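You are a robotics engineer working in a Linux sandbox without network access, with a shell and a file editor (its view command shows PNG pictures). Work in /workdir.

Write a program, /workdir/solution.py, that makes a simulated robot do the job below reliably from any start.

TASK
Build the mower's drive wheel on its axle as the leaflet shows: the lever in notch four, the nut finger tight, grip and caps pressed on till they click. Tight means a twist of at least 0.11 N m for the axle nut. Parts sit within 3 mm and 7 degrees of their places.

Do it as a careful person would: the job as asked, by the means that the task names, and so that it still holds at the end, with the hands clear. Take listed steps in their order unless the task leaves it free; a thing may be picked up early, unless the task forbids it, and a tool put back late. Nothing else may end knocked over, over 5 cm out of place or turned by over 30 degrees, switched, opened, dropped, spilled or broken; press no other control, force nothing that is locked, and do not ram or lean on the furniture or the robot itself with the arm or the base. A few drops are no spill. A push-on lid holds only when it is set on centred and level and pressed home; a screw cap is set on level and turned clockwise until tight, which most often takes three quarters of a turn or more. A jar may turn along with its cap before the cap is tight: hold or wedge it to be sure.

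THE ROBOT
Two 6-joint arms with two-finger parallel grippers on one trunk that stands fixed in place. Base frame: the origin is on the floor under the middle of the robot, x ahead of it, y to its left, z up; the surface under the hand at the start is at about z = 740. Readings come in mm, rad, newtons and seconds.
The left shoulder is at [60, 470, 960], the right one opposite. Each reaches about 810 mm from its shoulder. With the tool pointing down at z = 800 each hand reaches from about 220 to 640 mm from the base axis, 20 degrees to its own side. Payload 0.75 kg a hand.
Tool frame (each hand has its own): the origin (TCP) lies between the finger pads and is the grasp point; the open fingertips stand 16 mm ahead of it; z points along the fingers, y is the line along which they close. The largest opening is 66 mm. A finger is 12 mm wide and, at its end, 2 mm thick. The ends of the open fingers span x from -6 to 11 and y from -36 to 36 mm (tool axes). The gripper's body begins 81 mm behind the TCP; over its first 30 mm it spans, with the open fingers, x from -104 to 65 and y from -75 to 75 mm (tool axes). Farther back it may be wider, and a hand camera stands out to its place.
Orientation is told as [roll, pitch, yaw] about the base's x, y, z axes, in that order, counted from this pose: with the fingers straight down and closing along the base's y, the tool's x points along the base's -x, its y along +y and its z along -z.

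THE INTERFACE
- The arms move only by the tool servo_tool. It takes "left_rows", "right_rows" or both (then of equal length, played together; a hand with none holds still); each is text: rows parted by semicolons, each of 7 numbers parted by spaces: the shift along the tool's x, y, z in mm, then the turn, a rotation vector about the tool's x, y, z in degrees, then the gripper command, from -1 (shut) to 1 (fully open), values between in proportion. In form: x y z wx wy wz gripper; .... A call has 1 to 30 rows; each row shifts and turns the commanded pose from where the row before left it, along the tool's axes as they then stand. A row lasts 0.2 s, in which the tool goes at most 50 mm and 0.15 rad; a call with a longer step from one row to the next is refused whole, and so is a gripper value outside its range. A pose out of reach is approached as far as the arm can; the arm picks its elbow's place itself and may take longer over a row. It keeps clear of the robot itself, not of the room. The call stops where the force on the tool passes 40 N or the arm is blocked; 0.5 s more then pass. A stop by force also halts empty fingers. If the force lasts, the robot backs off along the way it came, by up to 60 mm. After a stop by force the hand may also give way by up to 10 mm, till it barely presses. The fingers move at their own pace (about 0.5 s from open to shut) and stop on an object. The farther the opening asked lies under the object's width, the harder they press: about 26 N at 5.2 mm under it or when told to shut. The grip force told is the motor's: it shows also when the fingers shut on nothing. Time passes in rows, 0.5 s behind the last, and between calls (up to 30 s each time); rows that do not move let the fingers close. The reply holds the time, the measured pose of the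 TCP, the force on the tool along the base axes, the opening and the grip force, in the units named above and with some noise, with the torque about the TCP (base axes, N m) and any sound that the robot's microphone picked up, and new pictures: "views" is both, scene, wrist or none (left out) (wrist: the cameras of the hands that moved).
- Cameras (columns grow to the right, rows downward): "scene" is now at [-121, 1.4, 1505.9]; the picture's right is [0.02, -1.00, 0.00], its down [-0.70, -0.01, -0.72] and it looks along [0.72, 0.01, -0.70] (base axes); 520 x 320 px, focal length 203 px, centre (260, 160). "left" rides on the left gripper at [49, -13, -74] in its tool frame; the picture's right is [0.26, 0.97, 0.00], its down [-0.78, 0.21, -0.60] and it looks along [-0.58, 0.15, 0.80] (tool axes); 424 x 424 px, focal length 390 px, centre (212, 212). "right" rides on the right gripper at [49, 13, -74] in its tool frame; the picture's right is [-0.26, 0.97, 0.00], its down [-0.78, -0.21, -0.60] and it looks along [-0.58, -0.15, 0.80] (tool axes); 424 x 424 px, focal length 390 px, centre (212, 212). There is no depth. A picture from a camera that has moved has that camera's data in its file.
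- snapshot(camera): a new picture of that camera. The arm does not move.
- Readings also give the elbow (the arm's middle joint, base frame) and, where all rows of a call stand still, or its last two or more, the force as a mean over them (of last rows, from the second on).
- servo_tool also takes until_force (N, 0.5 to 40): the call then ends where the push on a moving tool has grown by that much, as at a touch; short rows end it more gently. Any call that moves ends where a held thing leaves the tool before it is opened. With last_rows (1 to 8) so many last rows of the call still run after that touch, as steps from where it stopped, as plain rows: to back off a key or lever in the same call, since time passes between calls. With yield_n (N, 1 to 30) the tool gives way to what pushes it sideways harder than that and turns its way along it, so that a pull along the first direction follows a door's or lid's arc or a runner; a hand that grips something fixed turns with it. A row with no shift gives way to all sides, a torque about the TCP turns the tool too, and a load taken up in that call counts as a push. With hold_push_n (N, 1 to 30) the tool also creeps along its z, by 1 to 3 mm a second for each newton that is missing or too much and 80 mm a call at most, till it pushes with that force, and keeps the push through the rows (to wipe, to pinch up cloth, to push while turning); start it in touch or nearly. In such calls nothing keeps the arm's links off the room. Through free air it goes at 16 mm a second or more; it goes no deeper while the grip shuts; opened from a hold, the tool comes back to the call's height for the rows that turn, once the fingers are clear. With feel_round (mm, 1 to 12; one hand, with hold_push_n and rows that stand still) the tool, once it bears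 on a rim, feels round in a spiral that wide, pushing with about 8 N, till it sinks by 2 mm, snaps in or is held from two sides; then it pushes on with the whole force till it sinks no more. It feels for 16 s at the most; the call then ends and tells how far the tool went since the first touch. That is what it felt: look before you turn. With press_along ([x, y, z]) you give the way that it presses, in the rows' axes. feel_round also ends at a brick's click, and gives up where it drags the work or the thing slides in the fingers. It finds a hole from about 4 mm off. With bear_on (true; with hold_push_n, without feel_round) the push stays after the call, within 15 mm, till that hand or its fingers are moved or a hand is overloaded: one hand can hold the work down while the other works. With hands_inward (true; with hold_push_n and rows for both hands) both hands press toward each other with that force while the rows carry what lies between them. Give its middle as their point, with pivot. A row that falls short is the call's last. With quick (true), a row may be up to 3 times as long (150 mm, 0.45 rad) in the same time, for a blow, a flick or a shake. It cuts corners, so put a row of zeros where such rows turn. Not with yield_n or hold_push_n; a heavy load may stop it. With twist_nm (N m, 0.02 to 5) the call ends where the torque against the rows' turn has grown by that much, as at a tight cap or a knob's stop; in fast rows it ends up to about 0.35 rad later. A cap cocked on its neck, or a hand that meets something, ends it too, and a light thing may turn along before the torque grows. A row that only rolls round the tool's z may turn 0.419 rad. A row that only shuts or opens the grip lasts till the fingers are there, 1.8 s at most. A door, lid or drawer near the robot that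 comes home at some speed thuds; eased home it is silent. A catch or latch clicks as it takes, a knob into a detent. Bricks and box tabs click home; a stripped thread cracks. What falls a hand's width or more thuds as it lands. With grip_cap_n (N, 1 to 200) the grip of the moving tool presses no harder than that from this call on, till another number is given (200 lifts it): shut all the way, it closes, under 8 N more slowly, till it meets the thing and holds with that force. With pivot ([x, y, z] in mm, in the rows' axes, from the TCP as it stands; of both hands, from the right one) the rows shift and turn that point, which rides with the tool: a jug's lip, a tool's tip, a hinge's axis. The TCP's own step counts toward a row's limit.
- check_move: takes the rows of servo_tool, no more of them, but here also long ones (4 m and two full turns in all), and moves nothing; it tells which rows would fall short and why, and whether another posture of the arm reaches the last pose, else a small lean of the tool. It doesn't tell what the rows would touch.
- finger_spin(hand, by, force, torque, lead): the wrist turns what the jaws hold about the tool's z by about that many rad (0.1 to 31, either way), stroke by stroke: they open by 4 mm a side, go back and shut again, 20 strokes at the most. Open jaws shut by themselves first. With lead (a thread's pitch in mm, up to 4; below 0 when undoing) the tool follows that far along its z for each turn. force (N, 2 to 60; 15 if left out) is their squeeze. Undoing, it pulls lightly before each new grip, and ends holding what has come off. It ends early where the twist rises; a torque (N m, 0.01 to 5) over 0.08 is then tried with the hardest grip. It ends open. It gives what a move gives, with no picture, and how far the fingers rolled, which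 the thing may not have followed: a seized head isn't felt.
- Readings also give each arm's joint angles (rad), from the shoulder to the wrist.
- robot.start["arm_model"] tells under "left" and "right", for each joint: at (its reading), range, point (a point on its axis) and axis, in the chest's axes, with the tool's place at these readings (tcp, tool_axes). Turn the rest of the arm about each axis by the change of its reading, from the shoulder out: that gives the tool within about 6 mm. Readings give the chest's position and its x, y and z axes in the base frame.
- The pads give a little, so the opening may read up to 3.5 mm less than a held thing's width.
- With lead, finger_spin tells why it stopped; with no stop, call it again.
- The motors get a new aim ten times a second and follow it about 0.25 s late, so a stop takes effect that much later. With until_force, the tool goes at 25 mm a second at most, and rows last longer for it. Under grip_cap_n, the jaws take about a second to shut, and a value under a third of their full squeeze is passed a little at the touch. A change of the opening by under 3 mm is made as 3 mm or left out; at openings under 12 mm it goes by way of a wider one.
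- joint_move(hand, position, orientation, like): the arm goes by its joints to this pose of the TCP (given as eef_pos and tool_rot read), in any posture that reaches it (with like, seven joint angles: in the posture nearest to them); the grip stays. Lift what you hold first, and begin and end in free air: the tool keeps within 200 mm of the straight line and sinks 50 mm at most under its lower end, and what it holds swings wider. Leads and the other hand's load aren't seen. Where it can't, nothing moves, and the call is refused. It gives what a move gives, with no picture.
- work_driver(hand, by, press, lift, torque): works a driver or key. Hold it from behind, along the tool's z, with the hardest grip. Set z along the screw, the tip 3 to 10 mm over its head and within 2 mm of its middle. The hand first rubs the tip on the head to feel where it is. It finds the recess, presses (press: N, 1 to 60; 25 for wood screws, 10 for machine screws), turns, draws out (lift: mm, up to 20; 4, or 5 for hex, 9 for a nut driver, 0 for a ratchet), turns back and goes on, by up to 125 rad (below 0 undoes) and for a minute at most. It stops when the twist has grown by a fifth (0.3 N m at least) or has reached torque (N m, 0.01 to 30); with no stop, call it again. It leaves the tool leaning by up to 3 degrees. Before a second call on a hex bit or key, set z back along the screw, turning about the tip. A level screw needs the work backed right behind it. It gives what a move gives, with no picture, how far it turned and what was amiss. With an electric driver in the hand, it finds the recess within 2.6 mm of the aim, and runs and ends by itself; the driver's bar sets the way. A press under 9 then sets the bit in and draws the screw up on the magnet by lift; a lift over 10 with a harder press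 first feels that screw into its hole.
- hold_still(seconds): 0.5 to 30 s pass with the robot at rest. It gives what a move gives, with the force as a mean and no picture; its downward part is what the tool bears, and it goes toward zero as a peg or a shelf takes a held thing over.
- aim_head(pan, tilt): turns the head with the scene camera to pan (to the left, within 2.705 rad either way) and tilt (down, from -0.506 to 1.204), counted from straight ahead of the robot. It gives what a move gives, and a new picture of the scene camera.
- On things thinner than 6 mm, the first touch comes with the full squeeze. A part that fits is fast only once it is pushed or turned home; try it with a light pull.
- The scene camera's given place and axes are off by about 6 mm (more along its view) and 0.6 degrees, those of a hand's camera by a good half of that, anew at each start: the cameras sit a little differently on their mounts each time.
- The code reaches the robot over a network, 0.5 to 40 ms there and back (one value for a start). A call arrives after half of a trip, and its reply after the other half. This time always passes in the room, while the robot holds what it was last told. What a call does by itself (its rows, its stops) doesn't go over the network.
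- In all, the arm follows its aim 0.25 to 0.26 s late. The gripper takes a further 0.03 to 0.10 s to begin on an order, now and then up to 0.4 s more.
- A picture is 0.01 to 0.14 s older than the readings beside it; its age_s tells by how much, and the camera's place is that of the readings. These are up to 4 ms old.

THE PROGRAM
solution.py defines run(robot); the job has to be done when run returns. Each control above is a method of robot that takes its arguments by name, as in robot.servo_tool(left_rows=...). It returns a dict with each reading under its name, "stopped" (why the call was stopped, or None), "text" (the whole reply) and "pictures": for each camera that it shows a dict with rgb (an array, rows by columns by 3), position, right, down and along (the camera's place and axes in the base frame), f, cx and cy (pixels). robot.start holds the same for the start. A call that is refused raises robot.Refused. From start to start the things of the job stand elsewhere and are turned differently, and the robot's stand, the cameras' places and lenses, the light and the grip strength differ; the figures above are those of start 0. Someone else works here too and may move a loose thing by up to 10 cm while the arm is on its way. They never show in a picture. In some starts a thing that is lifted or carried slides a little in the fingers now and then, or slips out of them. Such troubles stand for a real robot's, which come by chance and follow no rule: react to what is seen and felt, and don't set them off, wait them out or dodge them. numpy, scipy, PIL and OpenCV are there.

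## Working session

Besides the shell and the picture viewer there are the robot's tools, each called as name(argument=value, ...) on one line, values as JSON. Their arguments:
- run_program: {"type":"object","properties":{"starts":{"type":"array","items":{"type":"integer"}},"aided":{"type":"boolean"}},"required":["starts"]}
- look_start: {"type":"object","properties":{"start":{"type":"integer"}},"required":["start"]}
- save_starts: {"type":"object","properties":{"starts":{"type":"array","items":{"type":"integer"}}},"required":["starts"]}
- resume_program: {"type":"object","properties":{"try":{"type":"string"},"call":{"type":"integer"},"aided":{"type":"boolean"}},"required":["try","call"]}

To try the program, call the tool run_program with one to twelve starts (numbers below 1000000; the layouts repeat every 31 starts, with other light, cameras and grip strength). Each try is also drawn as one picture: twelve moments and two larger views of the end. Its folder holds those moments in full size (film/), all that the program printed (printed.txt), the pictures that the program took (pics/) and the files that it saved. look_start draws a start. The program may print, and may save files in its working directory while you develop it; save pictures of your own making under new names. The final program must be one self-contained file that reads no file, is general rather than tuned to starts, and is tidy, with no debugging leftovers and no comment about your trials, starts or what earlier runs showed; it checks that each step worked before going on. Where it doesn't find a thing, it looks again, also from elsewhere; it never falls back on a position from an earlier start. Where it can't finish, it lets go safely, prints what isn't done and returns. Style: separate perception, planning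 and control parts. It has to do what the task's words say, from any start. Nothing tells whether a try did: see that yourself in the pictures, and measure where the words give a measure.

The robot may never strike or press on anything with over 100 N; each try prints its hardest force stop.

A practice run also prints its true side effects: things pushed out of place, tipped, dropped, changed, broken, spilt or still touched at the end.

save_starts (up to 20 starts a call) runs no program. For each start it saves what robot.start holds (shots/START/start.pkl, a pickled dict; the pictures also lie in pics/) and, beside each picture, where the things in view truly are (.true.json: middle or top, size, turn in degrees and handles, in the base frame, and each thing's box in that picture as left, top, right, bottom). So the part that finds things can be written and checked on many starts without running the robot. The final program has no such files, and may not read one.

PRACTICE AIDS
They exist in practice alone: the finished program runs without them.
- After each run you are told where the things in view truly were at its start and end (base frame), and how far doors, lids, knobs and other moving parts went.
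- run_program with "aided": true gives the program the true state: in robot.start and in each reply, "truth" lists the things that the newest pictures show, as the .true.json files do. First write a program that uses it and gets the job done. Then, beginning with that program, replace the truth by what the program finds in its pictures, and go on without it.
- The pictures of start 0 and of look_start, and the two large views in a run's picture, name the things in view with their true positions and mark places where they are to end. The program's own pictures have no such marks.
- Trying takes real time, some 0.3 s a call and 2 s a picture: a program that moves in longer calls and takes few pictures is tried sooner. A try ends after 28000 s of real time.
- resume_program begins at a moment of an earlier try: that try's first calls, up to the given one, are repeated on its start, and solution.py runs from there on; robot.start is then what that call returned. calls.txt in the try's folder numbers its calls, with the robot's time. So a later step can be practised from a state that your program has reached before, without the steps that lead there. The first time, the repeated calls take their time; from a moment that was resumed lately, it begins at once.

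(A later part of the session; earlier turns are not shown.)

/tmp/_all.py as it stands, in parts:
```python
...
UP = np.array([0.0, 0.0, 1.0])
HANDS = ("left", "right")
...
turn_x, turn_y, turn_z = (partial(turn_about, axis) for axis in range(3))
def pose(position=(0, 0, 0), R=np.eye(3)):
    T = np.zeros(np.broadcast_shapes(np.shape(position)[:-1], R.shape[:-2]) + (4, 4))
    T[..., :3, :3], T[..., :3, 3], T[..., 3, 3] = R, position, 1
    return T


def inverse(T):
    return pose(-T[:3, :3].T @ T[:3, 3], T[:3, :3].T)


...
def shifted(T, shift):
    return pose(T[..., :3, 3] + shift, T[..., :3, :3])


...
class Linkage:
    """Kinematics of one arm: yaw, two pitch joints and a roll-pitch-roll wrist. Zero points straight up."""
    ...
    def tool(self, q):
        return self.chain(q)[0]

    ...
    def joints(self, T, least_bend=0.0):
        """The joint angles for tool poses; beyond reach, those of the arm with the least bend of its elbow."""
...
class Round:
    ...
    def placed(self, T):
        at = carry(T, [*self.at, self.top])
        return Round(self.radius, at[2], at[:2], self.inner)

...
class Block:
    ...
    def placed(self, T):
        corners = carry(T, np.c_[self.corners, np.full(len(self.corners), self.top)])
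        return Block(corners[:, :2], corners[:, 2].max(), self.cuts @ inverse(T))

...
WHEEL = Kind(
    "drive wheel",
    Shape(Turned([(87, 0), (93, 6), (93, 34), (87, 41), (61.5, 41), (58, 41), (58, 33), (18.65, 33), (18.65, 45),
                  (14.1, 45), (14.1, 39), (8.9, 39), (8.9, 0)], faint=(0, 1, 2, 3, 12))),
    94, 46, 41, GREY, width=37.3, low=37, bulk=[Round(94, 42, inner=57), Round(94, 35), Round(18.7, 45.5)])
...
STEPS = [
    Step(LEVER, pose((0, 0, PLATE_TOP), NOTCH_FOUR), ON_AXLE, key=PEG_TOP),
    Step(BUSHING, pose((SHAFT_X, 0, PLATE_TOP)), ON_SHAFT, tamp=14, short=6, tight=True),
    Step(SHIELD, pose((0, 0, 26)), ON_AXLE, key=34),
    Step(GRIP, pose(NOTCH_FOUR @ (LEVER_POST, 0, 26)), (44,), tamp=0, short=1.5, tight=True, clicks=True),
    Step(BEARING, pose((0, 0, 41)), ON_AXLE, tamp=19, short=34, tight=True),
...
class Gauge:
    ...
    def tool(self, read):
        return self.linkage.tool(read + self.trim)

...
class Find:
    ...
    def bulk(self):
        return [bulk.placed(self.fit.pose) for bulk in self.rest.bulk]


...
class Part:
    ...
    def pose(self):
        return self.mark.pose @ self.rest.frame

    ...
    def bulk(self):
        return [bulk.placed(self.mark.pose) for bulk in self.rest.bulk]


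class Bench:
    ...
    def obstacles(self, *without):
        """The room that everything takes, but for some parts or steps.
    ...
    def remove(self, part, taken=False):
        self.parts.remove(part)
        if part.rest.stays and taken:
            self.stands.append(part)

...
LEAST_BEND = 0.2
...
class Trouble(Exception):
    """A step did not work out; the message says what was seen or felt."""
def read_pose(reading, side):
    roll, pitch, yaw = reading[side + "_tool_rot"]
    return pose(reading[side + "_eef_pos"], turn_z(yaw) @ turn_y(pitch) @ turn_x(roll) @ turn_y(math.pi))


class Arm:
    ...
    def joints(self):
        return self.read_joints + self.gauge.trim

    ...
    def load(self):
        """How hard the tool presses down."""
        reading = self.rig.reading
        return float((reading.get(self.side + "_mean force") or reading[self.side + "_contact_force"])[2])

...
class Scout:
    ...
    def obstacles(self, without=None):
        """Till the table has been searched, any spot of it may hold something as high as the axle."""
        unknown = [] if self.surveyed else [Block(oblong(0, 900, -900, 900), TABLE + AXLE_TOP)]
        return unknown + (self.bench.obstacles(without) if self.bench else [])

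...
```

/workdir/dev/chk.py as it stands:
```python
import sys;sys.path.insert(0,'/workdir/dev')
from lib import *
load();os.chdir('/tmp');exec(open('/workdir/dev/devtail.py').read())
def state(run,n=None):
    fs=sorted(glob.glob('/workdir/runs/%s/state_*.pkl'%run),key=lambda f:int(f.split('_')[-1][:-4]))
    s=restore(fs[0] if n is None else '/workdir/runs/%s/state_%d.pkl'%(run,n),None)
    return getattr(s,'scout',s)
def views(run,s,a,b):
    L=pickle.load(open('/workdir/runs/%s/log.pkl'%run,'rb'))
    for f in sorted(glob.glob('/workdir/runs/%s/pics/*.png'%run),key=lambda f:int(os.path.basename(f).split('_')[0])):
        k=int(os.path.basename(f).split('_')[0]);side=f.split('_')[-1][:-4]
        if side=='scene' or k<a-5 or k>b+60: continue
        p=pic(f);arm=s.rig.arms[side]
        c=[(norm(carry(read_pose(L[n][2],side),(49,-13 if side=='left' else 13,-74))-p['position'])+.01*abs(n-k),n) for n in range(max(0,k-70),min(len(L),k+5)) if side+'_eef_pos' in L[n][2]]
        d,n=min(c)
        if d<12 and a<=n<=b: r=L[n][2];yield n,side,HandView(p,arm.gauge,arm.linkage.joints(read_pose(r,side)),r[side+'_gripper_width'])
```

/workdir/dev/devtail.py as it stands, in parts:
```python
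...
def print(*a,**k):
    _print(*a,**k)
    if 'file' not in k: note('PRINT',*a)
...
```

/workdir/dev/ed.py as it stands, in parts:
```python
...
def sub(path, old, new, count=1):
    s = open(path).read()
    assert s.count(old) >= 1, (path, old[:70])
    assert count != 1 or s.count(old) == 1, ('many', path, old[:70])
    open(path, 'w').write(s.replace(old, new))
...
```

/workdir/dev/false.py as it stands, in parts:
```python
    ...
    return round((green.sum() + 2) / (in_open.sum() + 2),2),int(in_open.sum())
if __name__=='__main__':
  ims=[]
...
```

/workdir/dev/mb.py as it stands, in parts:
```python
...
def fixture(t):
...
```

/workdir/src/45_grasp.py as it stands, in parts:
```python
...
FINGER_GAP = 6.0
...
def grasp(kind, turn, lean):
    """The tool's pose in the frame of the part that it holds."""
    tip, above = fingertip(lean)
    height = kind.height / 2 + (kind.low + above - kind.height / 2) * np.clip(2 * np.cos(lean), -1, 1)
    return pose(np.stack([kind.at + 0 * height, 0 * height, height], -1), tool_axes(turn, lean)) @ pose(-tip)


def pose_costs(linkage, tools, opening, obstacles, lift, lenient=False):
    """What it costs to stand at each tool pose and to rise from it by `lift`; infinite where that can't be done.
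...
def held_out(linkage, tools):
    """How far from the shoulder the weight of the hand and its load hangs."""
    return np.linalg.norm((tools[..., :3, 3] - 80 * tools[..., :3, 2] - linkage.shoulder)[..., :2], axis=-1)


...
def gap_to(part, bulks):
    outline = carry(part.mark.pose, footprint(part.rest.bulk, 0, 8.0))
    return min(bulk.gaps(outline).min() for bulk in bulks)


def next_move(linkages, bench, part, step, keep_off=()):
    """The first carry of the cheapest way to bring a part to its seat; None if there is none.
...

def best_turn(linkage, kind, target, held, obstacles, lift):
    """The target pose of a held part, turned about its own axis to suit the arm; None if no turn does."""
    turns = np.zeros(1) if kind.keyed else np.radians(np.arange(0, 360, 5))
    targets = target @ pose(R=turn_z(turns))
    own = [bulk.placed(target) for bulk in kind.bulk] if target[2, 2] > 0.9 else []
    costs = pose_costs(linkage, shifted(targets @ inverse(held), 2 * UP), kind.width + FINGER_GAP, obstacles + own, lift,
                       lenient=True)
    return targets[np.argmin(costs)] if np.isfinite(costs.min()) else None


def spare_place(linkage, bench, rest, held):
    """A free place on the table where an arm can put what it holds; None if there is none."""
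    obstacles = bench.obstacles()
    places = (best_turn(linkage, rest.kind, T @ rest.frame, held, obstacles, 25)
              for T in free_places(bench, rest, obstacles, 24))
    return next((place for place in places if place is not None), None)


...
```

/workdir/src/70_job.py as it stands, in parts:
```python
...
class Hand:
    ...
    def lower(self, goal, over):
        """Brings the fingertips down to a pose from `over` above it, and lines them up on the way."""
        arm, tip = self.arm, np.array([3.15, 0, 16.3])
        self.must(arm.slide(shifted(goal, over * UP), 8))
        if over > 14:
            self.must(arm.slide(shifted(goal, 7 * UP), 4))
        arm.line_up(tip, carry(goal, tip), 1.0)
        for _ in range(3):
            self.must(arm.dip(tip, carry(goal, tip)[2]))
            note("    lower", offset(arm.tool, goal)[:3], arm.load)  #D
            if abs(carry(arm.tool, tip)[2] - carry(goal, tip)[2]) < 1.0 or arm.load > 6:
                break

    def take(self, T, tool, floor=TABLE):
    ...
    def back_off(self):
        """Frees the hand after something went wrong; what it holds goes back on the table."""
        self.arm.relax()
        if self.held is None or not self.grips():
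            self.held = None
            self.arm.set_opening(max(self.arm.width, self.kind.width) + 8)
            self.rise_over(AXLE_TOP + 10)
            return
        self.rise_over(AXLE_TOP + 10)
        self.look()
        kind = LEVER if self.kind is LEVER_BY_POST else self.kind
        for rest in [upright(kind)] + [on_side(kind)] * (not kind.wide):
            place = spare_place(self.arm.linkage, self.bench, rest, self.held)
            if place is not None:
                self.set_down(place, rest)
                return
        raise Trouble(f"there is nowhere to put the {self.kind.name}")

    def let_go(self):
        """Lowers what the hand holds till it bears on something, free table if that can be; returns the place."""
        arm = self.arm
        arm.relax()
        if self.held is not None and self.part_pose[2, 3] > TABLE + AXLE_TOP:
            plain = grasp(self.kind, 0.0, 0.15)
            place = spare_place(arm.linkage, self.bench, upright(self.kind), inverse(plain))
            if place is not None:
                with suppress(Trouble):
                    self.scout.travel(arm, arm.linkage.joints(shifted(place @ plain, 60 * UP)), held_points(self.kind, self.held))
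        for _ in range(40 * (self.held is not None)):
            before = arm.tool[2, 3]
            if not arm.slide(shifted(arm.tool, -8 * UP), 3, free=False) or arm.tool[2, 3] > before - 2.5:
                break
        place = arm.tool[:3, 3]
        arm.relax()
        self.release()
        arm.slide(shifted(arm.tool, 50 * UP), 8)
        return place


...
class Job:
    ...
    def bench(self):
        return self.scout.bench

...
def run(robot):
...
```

```bash
cd /workdir && cat src/50_arm.py; cat dev/lg.py dev/tr.py
```

```text
# ====================================================================== control: the arms

class Trouble(Exception):
    """A step did not work out; the message says what was seen or felt."""


def read_pose(reading, side):
    roll, pitch, yaw = reading[side + "_tool_rot"]
    return pose(reading[side + "_eef_pos"], turn_z(yaw) @ turn_y(pitch) @ turn_x(roll) @ turn_y(math.pi))


class Arm:
    """One arm. Poses are true ones: the readings corrected by the gauge.

    The joints sag and stop short of their aim, so each aim is led by a margin, which is refined as the arm moves.
    They are also soft, so a force is made by aiming beyond where they stand.
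    """

    # Per joint: a fixed share, and a share for each mm by which the hand's weight hangs out from the joint.
    SAG = np.array([[0, -2, 6.5, 0, 0, 0], [0, 0.054, 0, 0.052, 0.063, 0]]) / 1000
    SLACK = np.array([[2.6, 5.9, 7.5, 2.3, 3.4, 3.5], [0, 0.028, 0, 0.03, 0.009, 0]]) / 1000
    STIFFNESS = np.array([140, 245, 340, 72, 180, 50]) * 1000.0

    def __init__(self, rig, side):
        self.rig, self.side = rig, side
        start = rig.reading
        self.linkage = Linkage(start["arm_model"][side], np.array(start["chest position"]))
        self.aim = read_pose(start, side)
        self.gauge = Gauge(self.linkage, self.aim, start["pictures"][side])
        self.learnt = np.zeros((2, 6))
        self.way = np.zeros(6)
        self.opening, self.stop = OPENING, None

    @property
    def read_joints(self):
        return self.linkage.joints(read_pose(self.rig.reading, self.side))

    @property
    def joints(self):
        return self.read_joints + self.gauge.trim

    @property
    def tool(self):
        return self.linkage.tool(self.joints)

    @property
    def width(self):
        return float(self.rig.reading[self.side + "_gripper_width"])

    @property
    def load(self):
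        """How hard the tool presses down."""
        reading = self.rig.reading
        return float((reading.get(self.side + "_mean force") or reading[self.side + "_contact_force"])[2])

    def view(self):
        """What the hand's camera shows now."""
        if self.side not in self.rig.reading.get("pictures", {}):
            self.play([], 1, picture=True)
        return HandView(self.rig.reading["pictures"][self.side], self.gauge, self.read_joints, self.width)

    def margins(self, q, way):
        """How far the aim has to lead each joint that goes down (-1), up (1) or is to bear no force (0)."""
        overhang = -self.linkage.rates(q, carry(self.linkage.tool(q), (0, 0, -110)))[2]
        slack = self.SLACK[0] + self.SLACK[1] * abs(overhang) + (self.learnt[1] - self.learnt[0]) / 2
        return self.learnt.mean(0) - self.SAG[0] - self.SAG[1] * overhang + way * slack

    def state_aim(self):
        """Tells the robot the aim outright; left to rows alone, its own idea of the aim drifts away."""
        R = self.aim[:3, :3] @ turn_y(math.pi)
        angles = [math.atan2(R[2, 1], R[2, 2]), -math.asin(R[2, 0]), math.atan2(R[1, 0], R[0, 0])]
        before, n = self.tool, _N[0]  #D
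        with suppress(self.rig.robot.Refused):
            self.rig.call("joint_move", hand=self.side, position=self.aim[:3, 3].tolist(), orientation=angles,
                          like=list(self.rig.reading[self.side + "_joint angles"]))
        note("    aim", "REFUSED" if n == _N[0] else "", offset(self.tool, before)[:3])  #D

    def sync(self):
        """Aims the arm at where it stands; needed wherever the rows sent so far don't tell its aim."""
        self.aim = self.linkage.tool(self.read_joints + self.margins(self.joints, 0))
        self.way = np.zeros(6)
        self.state_aim()

    def send(self, aims, **options):
        rows = []
        for aim in aims:
            step = inverse(self.aim) @ aim
            numbers = np.r_[step[:3, 3], np.degrees(rotvec(step[:3, :3])), 2 * self.opening / OPENING - 1]
            rows.append(" ".join(f"{n:.4f}" for n in numbers))
            self.aim = aim
        self.stop = self.rig.call("servo_tool", **{self.side + "_rows": ";".join(rows)}, **options)["stopped"]
        if self.stop or "feel_round" in options:
            self.sync()
        return not self.stop

    def play(self, aims, rest=0, picture=False, **options):
        """Sends the aims as rows, then `rest` rows that stand still. True unless the robot stopped the move."""
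        steps, last = [], self.aim
        for aim in aims:
            step = offset(aim, last)
            count = max(1, math.ceil(max(norm(step[:3]) / 48, norm(step[3:]) / 0.145)))
            steps += [nudged(last, step * (i + 1) / count) for i in range(count)]
            last = aim
        steps += [last] * rest
        for first in range(0, len(steps), 30):
            views = {"views": "wrist"} if picture and first + 30 >= len(steps) else {}
            if not self.send(steps[first:first + 30], **views, **options):
                return False
        return True

    def follow(self, goals, free=True, picture=False, **options):
        """Takes the joints through the goals. In free air the margins are refined by where they end."""
        start = reached = self.joints
        aims, margin = [], self.linkage.joints(self.aim) - self.read_joints
        for goal in goals:
            moves = abs(goal - reached) > 0.0009
            self.way = np.where(moves, np.sign(goal - reached), self.way)
            reached = np.where(moves, goal, reached)
            margin = np.where(moves | (self.way == 0), self.margins(reached, self.way), margin)
            aims.append(self.linkage.tool(reached - self.gauge.trim + margin))
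        if not self.play(aims, 2 if picture else 1, picture, **options):
            return False
        MOVES.append((self.side, self.linkage.joints(self.aim), self.read_joints, self.way.copy(), reached - start, reached - self.joints, free, _N[0]))  #D
        if free:
            miss = np.clip(reached - self.joints, -0.012, 0.012) * (reached != start)
            self.learnt += miss * np.array([np.where(self.way < 0, 0.35, 0.1), np.where(self.way > 0, 0.35, 0.1)])
            self.learnt = np.clip(self.learnt, -0.02, 0.02)
        return True

    def slide(self, goal, step=12.0, **options):
        return self.follow(straight_line(self.linkage, self.tool, goal, step), **options)

    def dip_to(self, point, height):
        """The shift that a point of the tool would make if the shoulder joint alone took it to that height."""
        place = carry(self.tool, point)
        way = self.linkage.rates(self.joints, place)[:3, 1]
        return way * (height - place[2]) / way[2]

    def line_up(self, point, target, tolerance, turn=None, rounds=6):
        """Brings a point of the tool onto the line along which it will dip to the target.

        This is left to the wrist, whose joints move in the finest steps. `turn` tells how far the tool is
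        yet to turn about the vertical.
        """
        height, gain, last = carry(self.tool, point)[2], 1.0, math.inf
        for _ in range(rounds):
            place = carry(self.tool, point)
            miss = np.r_[target - place - self.dip_to(point, target[2]), 0, 0, turn() if turn else 0]
            note("    line up", miss[:2], miss[5] * 57, place[2] - height)  #D
            if place[2] < height - 2.5:
                self.dip(point, height - 0.5)
                continue
            if norm(miss[:2]) < tolerance and abs(miss[5]) < 0.006:
                break
            gain, last = gain * (0.6 if norm(miss[:2]) > max(last, tolerance) else 1), norm(miss[:2])
            rates = self.linkage.rates(self.joints, place)
            care = weights(0.2, 0.2, 1.5, 0.01, 0.01, 0.002 if turn else 0.01)
            coarse = max(0.0004, 0.0003 * norm(miss) ** 2)
            change = gain * np.linalg.solve(rates.T @ care @ rates + weights(coarse, coarse, coarse, 0.03, 0.03, 0.03),
                                            rates.T @ care @ miss)
            if self.load > 9 or not self.follow([self.joints + change * 0.5, self.joints + change]):
                break

    def dip(self, point, height, **options):
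        """Takes a point of the tool to a height by the shoulder joint alone: its way is then exact, however it jerks."""
        place = carry(self.tool, point)
        angle = (height - place[2]) / self.linkage.rates(self.joints, place)[2, 1]
        shares = eased(abs(height - place[2]), 3.0)
        return self.follow(self.joints + np.outer(shares, (0, angle, 0, 0, 0, 0)), **options)

    def feel(self, width, force=4.0):
        """Sinks straight down till the tool bears, feels round for a way on, and sinks till it bears again."""
        lower = self.linkage.joints(shifted(self.tool, -25 * UP)) - self.gauge.trim
        down = unit(self.linkage.tool(lower)[:3, 3] - self.linkage.tool(self.read_joints)[:3, 3]) @ self.aim[:3, :3]
        self.send([self.aim] * 3, hold_push_n=force, feel_round=width, press_along=down.tolist())

    def push(self, point, force, move=np.zeros(6), rows=5, rest=2):
        """Leans on what a point of the tool touches, with about this force beyond the friction.

        The joints are also urged by `move`; the shoulder, which does most of the work, is urged in any case.
        """
        give = self.linkage.rates(self.joints, carry(self.tool, point))[:3].T @ force / self.STIFFNESS
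        way = np.clip(np.where(np.arange(6) == 1, give + move, move) / 0.004, -1, 1)
        goal = self.read_joints + move + give + self.margins(self.joints, way)
        self.way = np.zeros(6)
        return self.play(self.linkage.tool(np.linspace(self.linkage.joints(self.aim), goal, rows + 1)[1:]), rest)

    def press(self, tool, point, force, done=lambda: False, along=-UP):
        """Presses down harder and harder, keeping to the plumb line through the pose `tool`.

        It ends when `done` says so, or when the tool sinks no more under this force.
        """
        asked, sunk = 0.0, 0.0
        for _ in range(22):
            if done() or (self.load > force - 2.5 or asked > 1.2 * force) and sunk < 0.4:
                break
            asked += np.clip(0.8 * (force - self.load), 0, 6 if sunk < 1.5 else 1)
            before = carry(self.tool, point)[2]
            lower = shifted(tool, (before - np.clip(sunk + 1, 1, 5) - carry(tool, point)[2]) * UP)
            pressed = self.push(point, asked * along, self.linkage.joints(lower, LEAST_BEND) - self.joints, rows=4, rest=3)
            sunk = before - carry(self.tool, point)[2]
            PUSHES.append((self.side, self.linkage.joints(self.aim) - self.read_joints - self.margins(self.joints, 0), self.read_joints, self.rig.reading, asked, pressed))  #D
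            note("    press", round(asked), carry(self.tool, point) - np.r_[carry(tool, point)[:2], TABLE], offset(self.tool, tool)[3:] * 57, np.array(self.rig.reading[self.side + "_contact_force"]), self.load, self.rig.clicks)  #D
            if not pressed:
                break

    def relax(self):
        """Takes all push off the tool, leaving it where it is."""
        for _ in range(2):
            start = self.joints
            self.push((0, 0, 0), np.zeros(3), rows=3, rest=0)
            if abs(self.joints - start).max() < 0.004:
                break

    def set_opening(self, opening):
        self.opening = float(np.clip(opening, 0, OPENING))
        self.play([], 2)


class Rig:
    """The robot with its newest reading."""

    def __init__(self, robot):
        self.robot, self.reading = robot, robot.start
        self.arms = {side: Arm(self, side) for side in HANDS}
        self.clicks = 0

    def call(self, name, **arguments):
        self.reading = getattr(self.robot, name)(**arguments)
        self.clicks += bool(re.search("heard:.*(snap|click)", self.reading["text"]))
        return self.reading
import pickle,sys,numpy as np
np.set_printoptions(precision=1,suppress=True,linewidth=220)
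L=pickle.load(open('/workdir/runs/%s/log.pkl'%sys.argv[1],'rb'));a,b=int(sys.argv[2]),int(sys.argv[3]);off=int(sys.argv[4]) if len(sys.argv)>4 else 0
for i in range(a,b+1):
    if i-off>=len(L): break
    if 'clock' not in L[i-off][2]: continue
    n,kw,r=L[i-off];s='left' if ('left_rows' in kw or kw.get('hand')=='left') else 'right';rows=kw.get(s+'_rows','').split(';')
    print(i,s[0],len(rows),'g',rows[-1].split()[-1] if rows[-1] else n,'t',r['clock'],np.array(r[s+'_eef_pos']),'F',np.array(r[s+'_contact_force']),'T',r[s+'_wrist_torque'],'w',r[s+'_gripper_width'],r[s+'_grasp_force'],r[s+'_joint angles'])
import pickle,sys
L=pickle.load(open('/workdir/runs/%s/log.pkl'%sys.argv[1],'rb'));last={}
for n,(_,_,r) in enumerate(L):
    if not int(sys.argv[2])<=n<=int(sys.argv[3]): continue
    for t in r.get('truth',[]):
        if t['name'] in sys.argv[4:]:
            k=(tuple(t['centre']),t['tilt'],round(t['yaw']/3),tuple(t['foot_top_z']))
            if k not in last.setdefault(t['name'],[])[-2:]: print(n,t['name'],t['centre'],'yaw',t['yaw'],'tilt',t['tilt'],t['foot_top_z']);last[t['name']].append(k)
```

```bash
cd /workdir && for s in 129 131 132 133 136 138 139 142 144; do echo "== $s"; grep -B2 "STOP the force\|STOP.*blocked" runs/040_start$s/notes.txt | cut -c1-130; done | head -c 6500
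```

```text
== 129
== 131
== 132
== 133
== 136
== 138
== 139
== 142
== 144
```

```bash
cd /workdir && python3 dev/lg.py 040_start139 542 552 | cut -c1-190; python3 dev/tr.py 040_start139 540 562 "drive wheel"; python3 dev/lg.py 040_start136 507 512| cut -c1-190; python3 dev/tr.py 040_start136 500 520 "drive wheel"
```

```text
542 l 2 g -1.0000 t 995.7 [545.8 166.7 783.5] F [-1.7  1.9  3.6] T [-0.03, 0.39, -0.27] w 37.6 29.6 [0.379, 0.869, 0.0, 1.258, 0.709, 0.906, 1.515]
543 l 6 g -1.0000 t 997.4 [544.8 167.9 784.1] F [ 1.5 -0.5 -5.5] T [-0.03, -0.18, 0.12] w 37.6 29.1 [0.38, 0.866, 0.0, 1.258, 0.691, 0.913, 1.527]
544 l 8 g -1.0000 t 999.5 [542.7 169.7 804.3] F [-0.5 -1.2 -6.7] T [0.04, -0.07, 0.06] w 37.6 29.1 [0.379, 0.827, 0.0, 1.251, 0.658, 0.963, 1.58]
545 l 16 g -1.0000 t 1003.4 [543.  172.1 891.9] F [-0.1 -0.2 -7.2] T [0.02, -0.13, 0.05] w 37.2 28.5 [0.379, 0.691, 0.0, 1.187, 0.572, 1.127, 1.74]
546 l 1 g joint_move t 1004.1 [544.1 171.8 894.8] F [ 0.2 -0.4 -6.5] T [-0.03, -0.09, 0.07] w 37.2 28.6 [0.379, 0.691, 0.0, 1.18, 0.572, 1.131, 1.742]
547 l 16 g -1.0000 t 1007.8 [441.7 -60.8 891.5] F [-0.1 -0.8 -1.8] T [0.13, 0.04, -0.02] w 36.8 27.2 [0.855, 0.841, 0.0, 0.923, 0.389, 0.904, 2.313]
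548 l 1 g joint_move t 1009.3 [441.6 -60.5 890.7] F [-0.6  0.1 -3.1] T [0.05, 0.03, 0.01] w 36.8 26.7 [0.855, 0.841, 0.0, 0.923, 0.389, 0.904, 2.313]
549 l 30 g -1.0000 t 1016.0 [439.1 -62.1 950.9] F [-3.5  4.9 -5.3] T [-0.04, 0.01, 0.03] w 36.8 27.4 [0.944, 0.822, 0.0, 0.726, 0.026, 1.108, 0.133]
550 l 30 g -1.0000 t 1022.5 [437.  -67.2 945.4] F [ 0.6 -2.  -1.8] T [0.13, 0.13, 0.03] w 36.8 26.8 [1.047, 0.826, 0.0, 0.771, -0.339, 1.063, -2.527]
551 l 6 g -1.0000 t 1023.9 [436.2 -68.9 913.4] F [ 0.8 -1.2  2.4] T [0.07, 0.02, 0.05] w 0.0 22.5 [1.047, 0.826, 0.0, 0.88, -0.36, 0.939, -2.491]
552 l 1 g joint_move t 1024.7 [435.7 -69.4 913.4] F [-1.5  2.7 -0.9] T [-0.07, -0.05, 0.01] w 0.0 23.0 [1.047, 0.827, 0.0, 0.88, -0.354, 0.939, -2.489]
540 drive wheel [554.0, 163.0, 763.0] yaw 82.0 tilt 0 [740.0, 786.0]
542 drive wheel [555.0, 163.0, 763.0] yaw 82.0 tilt 0 [740.0, 786.0]
543 drive wheel [553.0, 164.0, 763.0] yaw 82.0 tilt 0 [740.0, 787.0]
544 drive wheel [550.0, 166.0, 784.0] yaw 81.0 tilt 1 [758.0, 809.0]
545 drive wheel [548.0, 168.0, 867.0] yaw 85.0 tilt 2 [839.0, 895.0]
546 drive wheel [549.0, 167.0, 870.0] yaw 84.0 tilt 2 [843.0, 897.0]
547 drive wheel [449.0, -66.0, 861.0] yaw 95.0 tilt 2 [834.0, 889.0]
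548 drive wheel [449.0, -66.0, 861.0] yaw 95.0 tilt 2 [833.0, 888.0]
549 drive wheel [452.0, -76.0, 921.0] yaw -39.0 tilt 43 [826.0, 1016.0]
550 drive wheel [453.0, -68.0, 907.0] yaw 151.0 tilt 17 [858.0, 957.0]
551 drive wheel [449.0, -71.0, 832.0] yaw 158.0 tilt 33 [752.0, 913.0]
561 drive wheel [450.0, -65.0, 794.0] yaw 153.0 tilt 1 [770.0, 818.0]
562 drive wheel [450.0, -65.0, 794.0] yaw 153.0 tilt 0 [770.0, 817.0]
507 l 2 g 0.4939 t 929.3 [492.9 174.9 794.7] F [-3.   2.   1.8] T [0.01, 0.03, 0.0] w 48.8 0.0 [0.545, 0.965, 0.0, 0.925, 0.145, 1.468, 0.585]
508 l 2 g -1.0000 t 930.5 [492.8 174.7 794.5] F [-6.8  3.9  2.4] T [-0.33, -0.25, 0.06] w 36.9 32.6 [0.545, 0.965, 0.0, 0.923, 0.145, 1.47, 0.583]
509 l 6 g -1.0000 t 932.2 [491.9 175.6 799.4] F [ 1.4 -1.4 -5.7] T [-0.06, -0.05, 0.0] w 36.9 33.3 [0.543, 0.965, 0.0, 0.911, 0.145, 1.496, 0.585]
510 l 8 g -1.0000 t 934.1 [492.1 175.2 829. ] F [ 0.3 -0.5 -3.1] T [-0.07, -0.09, 0.01] w 0.0 23.2 [0.545, 0.934, 0.0, 0.871, 0.143, 1.573, 0.597]
511 l 1 g joint_move t 934.9 [492.1 175.1 829.1] F [-0.6 -0.2 -0.5] T [-0.02, -0.05, -0.02] w 0.0 22.8 [0.545, 0.934, 0.0, 0.871, 0.143, 1.573, 0.597]
512 l 3 g -1.0000 t 936.0 [492.2 175.  829.2] F [ 0.1  1.2 -0.1] T [-0.05, -0.02, 0.02] w 0.0 22.2 [0.545, 0.932, 0.0, 0.871, 0.143, 1.573, 0.597]
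500 drive wheel [491.0, 176.0, 763.0] yaw -21.0 tilt 0 [740.0, 786.0]
508 drive wheel [490.0, 177.0, 763.0] yaw -21.0 tilt 0 [740.0, 786.0]
509 drive wheel [489.0, 178.0, 768.0] yaw -21.0 tilt 1 [743.0, 792.0]
510 drive wheel [486.0, 180.0, 763.0] yaw -21.0 tilt 0 [740.0, 786.0]
```

```bash
cd /workdir && for s in 129 131 132 133 136 138 139 142 144; do echo "== $s"; grep -B2 "STOP *the force\|STOP.*blocked" runs/040_start$s/notes.txt | cut -c1-120| sed 's/  */ /g'; done | head -c 6500
cat > /tmp/a.py <<'E'
exec(open('/workdir/dev/chk.py').read())
out=[]
for d in sorted(glob.glob('/workdir/runs/0[234][0-9]_start*')):
    try:
        L=pickle.load(open(d+'/log.pkl','rb'))
        if L[0][2]['clock']>1 or d.split('/')[-1]<'029': continue
    except Exception as e: continue
    lk={s:Linkage(L[0][2]['arm_model'][s],np.array(L[0][2]['chest position'])) for s in HANDS};worst=0
    for n in range(2,len(L)):
        for s in HANDS:
            a,b=L[n-1][2],L[n][2]
            if s+'_rows' in L[n][1] and s+'_gripper_width' in a and 34<a[s+'_gripper_width']<39 and a[s+'_grasp_force']>15:
                q0,q1=(lk[s].joints(read_pose(r,s)) for r in (a,b));R=lk[s].tool(np.linspace(q0,q1,9))[:,:3,:3]
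                t=np.degrees(np.arccos(np.clip((R@R[0].T)[:,2,2],-1,1))).max()
                if t>worst: worst=t;w=(n,round(57.3*abs(q1-q0)[5]),round(b[s+'_gripper_width']))
    if worst: out.append((round(worst),d.split('/')[-1],w))
print(sorted(out,reverse=True)[:14],len(out))
E
python3 /tmp/a.py
```

```text
== 129
 123 slid 78.2 [-0.2 1.6 60.2 0.4 0.1 0.3] [1.9 3.3 7.5] 17.1 276.8
 124 true 69.0 tilt 5 yaw -106.0
 125 STOP the force on the tool passed its limit at 53 N (the readings are from after the stop)
--
 250 press 30 [ 1. 0.8 34.5] [ 0.3 -0.3 -0.1] [ 7. 6.7 30.3] 30.46 0
 251 press 34 [ 0.9 0.8 34.5] [ 0. -0.1 -0.1] [-1.5 -2.4 27.2] 28.23 0
 252 STOP the force on the tool passed its limit at 44 N (the readings are from after the stop)
== 131
 317 press 24 [-2.9 3.5 79.2] [ 0.3 -0.1 0.5] [-1.9 1.2 24.4] 23.25 1
 318 press 30 [-2.8 3.2 79. ] [ 0.1 -0. 0.5] [-1. 1.8 28.6] 27.61 1
 319 STOP the force on the tool passed its limit at 42 N (the readings are from after the stop)
--
 343 press 25 [-0.8 0.9 48.4] [ 0.2 -0. 0.1] [-6.3 -6.1 28. ] 27.55 1
 344 press 31 [-0.8 0.9 48.4] [-0.1 0. 0.1] [-6.4 -6. 27.6] 27.02 1
 345 STOP the force on the tool passed its limit at 44 N (the readings are from after the stop)
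--
 627 press 30 [ 0.3 -0. 77.5] [ 0.3 -0.2 0.2] [-1. -0.3 22.6] 30.37 2
 628 press 33 [ 0.6 0.1 77.3] [ 0.3 -0.3 0.3] [-1. -0.3 32.8] 31.98 2
 629 STOP the force on the tool passed its limit at 40 N (the readings are from after the stop)
== 132
 182 press 25 [ 1. -0. 32.7] [ 0.2 -0.2 0. ] [-0.8 -0.7 28.2] 28.52 0
 183 press 30 [ 0.8 -0.1 32.7] [ 0.1 -0.2 0.1] [ 0. 0.2 30.2] 30.22 0
 184 STOP the force on the tool passed its limit at 41 N (the readings are from after the stop)
--
 379 press 19 [ 0.6 0.2 48.2] [ 0.2 -0.3 -0.2] [-4.8 -6. 22.2] 22.0 1
 380 press 25 [ 0.7 0.1 48.2] [-0. -0.1 -0.2] [-2.4 -4.5 23.9] 24.13 1
 381 STOP the force on the tool passed its limit at 42 N (the readings are from after the stop)
== 133
 557 press 24 [-0.6 1.8 80.3] [ 0.3 -0.1 0.2] [ 1.4 3.9 20.9] 21.69 2
 558 press 25 [-0.7 1.7 77.5] [0.2 0. 0.2] [ 2.1 3.6 25.9] 24.54 2
 559 STOP the force on the tool passed its limit at 42 N (the readings are from after the stop)
== 136
 613 press 20 [ 0.6 0.1 77.9] [ 0.1 -0.2 0.2] [-2.6 -3.9 26.5] 27.45 2
 614 press 26 [ 0.6 -0.1 77.8] [0. 0. 0.1] [-1.2 -1. 29.1] 28.44 2
 615 STOP the force on the tool passed its limit at 42 N (the readings are from after the stop)
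== 138
 342 press 23 [ 0.1 0.4 48.7] [ 0.1 -0.1 0.2] [-7.6 -5.8 26.8] 26.4 1
 343 press 29 [ 0. 0.4 48.7] [ 0.1 -0.1 0.1] [-3.1 -1.9 26.8] 30.86 1
 344 STOP the force on the tool passed its limit at 41 N (the readings are from after the stop)
== 139
 354 press 34 [ 2.4 2. 57.5] [ 0.5 -0.5 -0.3] [10.8 10.4 25. ] 24.62 1
 355 press 35 [ 2.5 1.6 49.5] [ 0.5 -0.5 -0.3] [10.7 8.8 32.4] 30.69 1
 356 STOP the force on the tool passed its limit at 44 N (the readings are from after the stop)
== 142
 310 press 26 [-0.4 -0.4 49.1] [-0. -0.1 0. ] [-2.9 -2.7 28.5] 27.04 1
 311 press 32 [-0.5 -0.4 49. ] [-0. 0.1 0. ] [-5.8 -5.5 29.2] 30.38 1
 312 STOP the force on the tool passed its limit at 40 N (the readings are from after the stop)
== 144
 490 tamp [0.6 1.4 0. ] 10.6 0.0 right lean 0
 491 press 6 [ 0.6 1.3 58.9] [ 0.3 -0.1 0.1] [ 3.4 3.6 13.6] 13.26 1
 492 STOP the force on the tool passed its limit at 40 N (the readings are from after the stop)
--
 645 press 20 [ 1.1 -0.8 77.6] [-0.1 -0.2 -0.1] [-0.2 -1.8 27.5] 26.97 2
 646 press 26 [ 1. -0.8 77.7] [-0. -0.1 -0.1] [-0.5 -0.6 28.9] 27.87 2
 647 STOP the force on the tool passed its limit at 42 N (the readings are from after the stop)
[(62, '029_start35', (523, 118, 38)), (61, '040_start139', (549, 125, 37)), (61, '029_start41', (511, 110, 37)), (52, '029_start42', (550, 158, 37)), (52, '029_start16', (532, 106, 38)), (48, '029_start15', (555, 155, 38)), (47, '029_start8', (542, 156, 38)), (44, '040_start132', (598, 110, 37)), (44, '039_start99', (495, 156, 37)), (44, '039_start100', (607, 158, 37)), (43, '031_start48', (632, 124, 37)), (43, '031_start37', (493, 155, 37)), (41, '039_start110', (659, 124, 38)), (41, '031_start38', (551, 98, 37))] 49
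```

```bash
cd /workdir && python3 - <<'E'
exec(open('/workdir/dev/ed.py').read())
sub('src/45_grasp.py','''def best_turn(linkage, kind, target, held, obstacles, lift):
    """The target pose of a held part, turned about its own axis to suit the arm; None if no turn does."""
    turns = np.zeros(1) if kind.keyed else np.radians(np.arange(0, 360, 5))
    targets = target @ pose(R=turn_z(turns))
    own = [bulk.placed(target) for bulk in kind.bulk] if target[2, 2] > 0.9 else []
    costs = pose_costs(linkage, shifted(targets @ inverse(held), 2 * UP), kind.width + FINGER_GAP, obstacles + own, lift,
                       lenient=True)
    return''','''def best_turn(linkage, joints, kind, target, held, obstacles, lift):
    """The target pose of a held part, turned about its own axis to suit the arm; None if no turn does.

    A long roll of the wrist from the present `joints` tips the part on its way, which a heavy one doesn't bear.
    """
    turns = np.zeros(1) if kind.keyed else np.radians(np.arange(0, 360, 5))
    targets = target @ pose(R=turn_z(turns))
    own = [bulk.placed(target) for bulk in kind.bulk] if target[2, 2] > 0.9 else []
    tools = shifted(targets @ inverse(held), 2 * UP)
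    costs = pose_costs(linkage, tools, kind.width + FINGER_GAP, obstacles + own, lift, lenient=True)
    costs += (0.25 if kind is WHEEL else 0.03) * (linkage.joints(tools, LEAST_BEND)[:, 5] - joints[5]) ** 2
    return''')
sub('src/45_grasp.py','''def spare_place(linkage, bench, rest, held):''','''def spare_place(linkage, joints, bench, rest, held):''')
sub('src/45_grasp.py','''best_turn(linkage, rest.kind, T @ rest.frame''','''best_turn(linkage, joints, rest.kind, T @ rest.frame''')
sub('src/70_job.py','''        for _ in range(3):
            turned = best_turn(self.arm.linkage, self.kind, target, self.held, self.bench.obstacles(), lift)
            if turned is None:
                raise Trouble(f"the {self.kind.name} sits askew in the fingers")
            before, arm = self.held, self.arm
''','''        for _ in range(3):
            before, arm = self.held, self.arm
            turned = best_turn(arm.linkage, arm.joints, self.kind, target, self.held, self.bench.obstacles(), lift)
            if turned is None:
                raise Trouble(f"the {self.kind.name} sits askew in the fingers")
''')
sub('src/70_job.py','spare_place(self.arm.linkage, self.bench','spare_place(self.arm.linkage, self.arm.joints, self.bench')
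sub('src/70_job.py','spare_place(arm.linkage, self.bench','spare_place(arm.linkage, arm.joints, self.bench')
E
cat src/05_kin.py | sed -n 20,53p
cat > dev/wh.py <<'E'
exec(open('/workdir/dev/chk.py').read())
from multiprocessing import Pool
def one(run):
    ck=[l for l in open('/workdir/runs/%s/notes.txt'%run) if 'CHECKPOINT drive wheel' in l]
    if not ck: return ''
    s=state(run,int(ck[0][:4]));b=s.bench;lk=[a.linkage for a in s.rig.arms.values()];step=STEPS[9]
    coming=[k.placed(b.fixture.pose@step.seat) for k in WHEEL.bulk]
    b.parts=[p for p in b.parts if p.kind is WHEEL or gap_to(p,coming)>8]
    part=[p for p in b.parts if p.kind is WHEEL][0];m=next_move(lk,b,part,step)
    if m is None: return run+' none'
    L=lk[HANDS.index(m.side)];q0=L.joints(shifted(part.pose@m.frame@m.grasp,37*UP));held=inverse(m.grasp);b.remove(part)
    tgt,lift=(b.fixture.pose@step.seat,step.depth+18) if m.rest is None else (m.target,25);txt='%s %s c%.1f lean %d q5 %.1f %s:'%(run[4:],m.side[0],m.cost,57.3*math.asin(m.grasp[2,0]),q0[5],'via' if m.rest else '')
    for j in (None,q0):
        T=best_turn(L,q0 if j is not None else np.zeros(6),WHEEL if j is not None else replace(WHEEL),tgt,held,b.obstacles(),lift)
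        tool=shifted(T,lift*UP)@m.grasp;q1=L.joints(tool);R=L.tool(np.linspace(q0,q1,19))@held
        txt+='  q5 %.1f tilt %d out %d'%(q1[5],np.degrees(np.arccos(np.clip(R[:,2,2],-1,1))).max(),held_out(L,tool))
    return txt
if __name__=='__main__':
    runs={int(d.split('start')[1])%31:os.path.basename(d) for d in sorted(glob.glob('/workdir/runs/029_*')+glob.glob('/workdir/runs/031_*')+glob.glob('/workdir/runs/039_*')+glob.glob('/workdir/runs/040_*'))}
    for t in Pool(2).map(one,[runs[k] for k in sorted(runs)]): print(t)
E
time python3 dev/wh.py 2>&1 | head -c 4000
```

```text
        """The tool's pose, and a point on each joint's axis with that axis."""
        q = np.moveaxis(q, -1, 0)
        base = turn_z(q[0])
        fore = base @ turn_y(q[1] + q[2])
        rolled = fore @ turn_z(q[3])
        R = rolled @ turn_y(q[4]) @ turn_z(q[5])
        elbow = self.shoulder + (base @ turn_y(q[1] + self.crank))[..., 2] * self.upper
        wrist = elbow + fore[..., 2] * self.fore
        points = self.shoulder, self.shoulder, elbow, wrist, wrist, wrist
        axes = UP, base[..., 1], base[..., 1], fore[..., 2], rolled[..., 1], R[..., 2]
        return pose(wrist + R[..., 2] * self.hand, R), points, axes

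    def tool(self, q):
        return self.chain(q)[0]

    def rates(self, q, point=None):
        """How a point that rides with the tool shifts and turns with each joint."""
        T, points, axes = self.chain(q)
        point = T[:3, 3] if point is None else point
        return np.vstack([np.cross(axes, point - np.array(points)).T, np.transpose(axes)])

    def joints(self, T, least_bend=0.0):
        """The joint angles for tool poses; beyond reach, those of the arm with the least bend of its elbow."""
        x, y, z = np.moveaxis(T[..., :3, 3] - T[..., :3, 2] * self.hand - self.shoulder, -1, 0)
        out, yaw = np.hypot(x, y), np.arctan2(y, x)
        cosine = (out * out + z * z - self.upper ** 2 - self.fore ** 2) / (2 * self.upper * self.fore)
        bend = np.arccos(np.clip(cosine, -1, math.cos(least_bend)))
        raised = np.arctan2(out, z) - np.arctan2(self.fore * np.sin(bend), self.upper + self.fore * np.cos(bend))
        M = turn_y(-raised - bend) @ turn_z(-yaw) @ T[..., :3, :3]
        return np.stack([yaw, raised - self.crank, bend + self.crank, np.arctan2(M[..., 1, 2], M[..., 0, 2]),
                         np.arccos(np.clip(M[..., 2, 2], -1, 1)), np.arctan2(M[..., 2, 1], -M[..., 2, 0])], -1)

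    def bearing(self, point):
        return math.atan2(point[1] - self.shoulder[1], point[0] - self.shoulder[0])
start124 l c0.6 lean 15 q5 0.0 :  q5 -2.2 tilt 8 out 570  q5 2.0 tilt 6 out 574
start94 l c0.7 lean 15 q5 -0.0 :  q5 -2.2 tilt 8 out 572  q5 -2.0 tilt 6 out 578
start95 l c4.4 lean 37 q5 0.5 :  q5 2.2 tilt 14 out 614  q5 2.2 tilt 14 out 614
start96 l c7.1 lean 15 q5 -2.4 via:  q5 0.7 tilt 14 out 543  q5 -2.2 tilt 0 out 505
start97 l c9.1 lean 15 q5 -2.4 via:  q5 -0.0 tilt 9 out 492  q5 -2.2 tilt 0 out 446
start129 l c4.3 lean 37 q5 -1.3 :  q5 -2.2 tilt 3 out 612  q5 -2.2 tilt 3 out 612
start99 l c6.5 lean 37 q5 -0.9 :  q5 -2.4 tilt 11 out 622  q5 -2.3 tilt 9 out 624
start131 l c3.3 lean 30 q5 -1.3 :  q5 -2.5 tilt 4 out 610  q5 -2.4 tilt 4 out 612
start132 l c4.0 lean 30 q5 1.2 :  q5 2.5 tilt 6 out 613  q5 2.3 tilt 4 out 618
start133 l c7.2 lean 37 q5 -0.7 :  q5 2.4 tilt 38 out 625  q5 -2.3 tilt 12 out 628
start103 l c7.3 lean 0 q5 2.2 via:  q5 0.0 tilt 0 out 505  q5 2.2 tilt 0 out 500
start135 l c7.2 lean 37 q5 1.4 :  q5 2.4 tilt 4 out 624  q5 2.3 tilt 3 out 627
start136 l c0.7 lean 15 q5 -0.6 :  q5 2.2 tilt 12 out 570  q5 -2.1 tilt 4 out 574
start106 l c6.6 lean 37 q5 -0.8 :  q5 2.4 tilt 40 out 622  q5 -2.3 tilt 10 out 625
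start138 l c4.5 lean 37 q5 -0.7 :  q5 2.2 tilt 34 out 616  q5 -2.2 tilt 10 out 618
start139 l c4.4 lean 37 q5 -1.5 :  q5 2.2 tilt 54 out 614  q5 -2.2 tilt 0 out 616
start140 l c4.4 lean 37 q5 -1.4 :  q5 2.2 tilt 52 out 615  q5 -2.2 tilt 2 out 614
start110 l c3.6 lean 30 q5 1.3 :  q5 -2.5 tilt 42 out 614  q5 2.4 tilt 3 out 617
start142 l c5.9 lean 0 q5 2.2 via:  q5 -0.0 tilt 0 out 468  q5 2.1 tilt 0 out 463
start112 l c3.6 lean 30 q5 1.2 :  q5 2.6 tilt 7 out 613  q5 2.4 tilt 5 out 617
start144 l c10.2 lean 22 q5 -2.4 via:  q5 1.1 tilt 27 out 550  q5 -2.2 tilt 0 out 509
real	0m22.103s
user	0m35.272s
sys	0m0.891s
```

```bash
cd /workdir && sed -i 's/(0.25 if kind is WHEEL else 0.03)/(0.15 if kind is WHEEL else 0.03)/' src/45_grasp.py && ./st 040_start129 "height lever" | grep -v " aim \|hunt" | cut -c1-200| head -c 4500; python3 dev/lg.py 040_start129 118 128 | cut -c1-190; python3 dev/sh.py 040_start129 105 128 4 330
```

```text
 65 CHECKPOINT height lever
 65 height lever right cost 4.6 lean 15.0 via [508.6 -470.6 740.]
 75 lower [0.5 0.3 -1.6] 0.2
 76 lower [1.1 0.7 2.6] -2.1
 77 lower [-0.3 0.7 0.4] 1.8
 78 shut height lever 8.7 off [0.6 0 0.8 -0.3 -0.2 -0.1]
 80 held 0.63 82 8.7 [2.5 1.2 -10.2 1.6 -7.2 0.4]
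 83 held 0.62 82 8.7 [0.1 -0.1 0 0.1 0 0.1]
 89 height lever right cost 0.2 lean -0.0 via None
 98 lower [-0.1 -0.1 -0.2] 1.0
 99 shut height lever 17.1 off [-0.2 0 -0.4 -0.5 -0.7 -0.]
 101 held 0.83 234 17.1 [-0.4 -0.2 -0.5 1. -1.3 -0.]
 103 held 0.76 239 17.1 [-0.2 -0.1 -1. 0.4 -3.3 -0.1]
 112 dipped 95 88.7 [-1.8 -0.1 70.7 -0.4 0.5 0.1] [-6.2 -6.6 -1.3] 17.1 265.3  => 88.0 t2
 115 dipped 80 80.1 [0.2 -0.9 62.1 0.3 -0.2 -0.2] [2.1 1.4 2.] 17.1 268.4  => 80.0 t1
 117 slid 79.8 [1.2 0.3 61.8 0.3 -0.3 -0.1] [2.1 1.6 1.8] 17.1 270.1  => 80.0 t1
 119 held 0.86 226 17.1 [0 -0.1 0 0.2 -0.2 0.2]
 121 dipped 80 82.4 [-1.6 0.9 64.4 0.1 0.3 0.] [0. -0.2 1.] 17.1 274.8  => 82.0 t2
 123 slid 78.2 [-0.2 1.6 60.2 0.4 0.1 0.3] [1.9 3.3 7.5] 17.1 276.8  => 69.0 t5
 125 STOP the force on the tool passed its limit at 53 N (the readings are from after the stop)
 126 PRINT the right arm was stopped: stopped in row 13 (right hand): the force on the tool passed its limit at 53 N (the readings are from after the 
 129 held 0.82 272 17.4 [0.3 0.2 -6.5 0.4 -14. -0.6]
 132 held 0.78 266 17.4 [0.1 0.2 -0.2 -0.2 0.3 -0.]
 139 height lever right cost 0.4 lean -0.0 via None
 147 lower [-1.4 0.1 -0.6] 1.9
 148 shut height lever 17.1 off [0 0 -0.5 -0.8 0.3 -0.1]
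 150 held 0.78 230 17.1 [0.2 -0.2 -0.3 0.2 -1.2 0.2]
 153 held 0.75 228 17.1 [-0.5 -0.2 -0.9 0.9 -3.7 -0.1]
 162 dipped 95 91.3 [-1.2 -0.4 73.4 0 0.2 0.3] [0.2 0 -1.] 17.1 345.9  => 91.0 t1
 167 dipped 80 79.0 [-0.5 0.3 61.2 0 -0.2 0.1] [-3.2 -3.7 -0.1] 17.1 350.6  => 79.0 t0
 169 slid 78.9 [-0.3 0.3 61. 0.1 -0.2 0.1] [-1.1 -0.9 0.4] 17.1 352.2  => 79.0 t0
 171 held 0.86 218 17.1 [0.1 0 0 0.6 -0.3 -0.1]
 175 dipped 80 76.8 [-0.2 0.2 58.9 -0.1 0.3 0.] [-1.9 -1.6 0.4] 17.1 359.7  => 76.0 t1
 178 wiggled 23.8 [0 0 5.9 -0.1 -0.1 -0.1] [0.6 -0.1 0.6] 17.1 369.0  => 23.0 t2
 180 down 18.5 [-0.1 0.4 0.6 -0.1 0.1 -0.2] [-0.2 -1.3 4.] 17.1 370.7  => 18.0 t2
 186 built height lever 0.75 0.75 245 [0.1 0.3 -0.3 -0.8 0.8 -0.1]
 186 TRUTH [433.0, -127.0, 771.0] yaw -105.0 tilt 0 z 18.0
119 r 6 g -1.0000 t 271.9 [445.8 -77.6 842.7] F [ 0.1  0.  -3. ] T [0.12, -0.08, 0.0] w 17.1 33.0 [0.822, 0.904, 0.0, 0.859, -0.08, 1.463, -0.415]
120 r 2 g -1.0000 t 272.9 [446.2 -76.4 842.6] F [2.5 2.4 1. ] T [-0.07, 0.09, -0.01] w 17.1 32.7 [0.822, 0.904, 0.0, 0.859, -0.077, 1.457, -0.419]
121 r 7 g -1.0000 t 274.8 [444.1 -76.4 838.4] F [ 0.  -0.2  1. ] T [-0.05, 0.0, -0.02] w 17.1 32.6 [0.824, 0.911, 0.0, 0.86, -0.073, 1.461, -0.421]
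123 r 7 g -1.0000 t 276.8 [445.5 -75.8 834.1] F [1.9 3.3 7.5] T [0.07, 0.0, -0.04] w 17.1 33.1 [0.824, 0.916, 0.0, 0.866, -0.075, 1.443, -0.424]
125 r 16 g -1.0000 t 279.7 [447.  -77.2 830.2] F [-2.9 -2.3 -1. ] T [0.1, -0.12, 0.03] w 17.4 32.8 [0.82, 0.909, 0.0, 0.894, -0.077, 1.412, -0.424]
126 r 1 g joint_move t 280.5 [447.  -77.2 830.2] F [ 2.   1.9 -1.3] T [0.01, 0.04, -0.04] w 17.4 32.8 [0.82, 0.909, 0.0, 0.894, -0.077, 1.412, -0.424]
127 r 3 g -1.0000 t 281.6 [447.  -77.3 830.3] F [ 1.1  1.2 -0.8] T [0.0, -0.01, -0.01] w 17.4 32.7 [0.82, 0.909, 0.0, 0.894, -0.077, 1.412, -0.424]
128 r 8 g -1.0000 t 283.7 [446.2 -77.8 861.9] F [-2.  -1.2 -3.6] T [0.16, -0.12, 0.01] w 17.4 33.6 [0.819, 0.878, 0.0, 0.845, -0.073, 1.497, -0.431]
```

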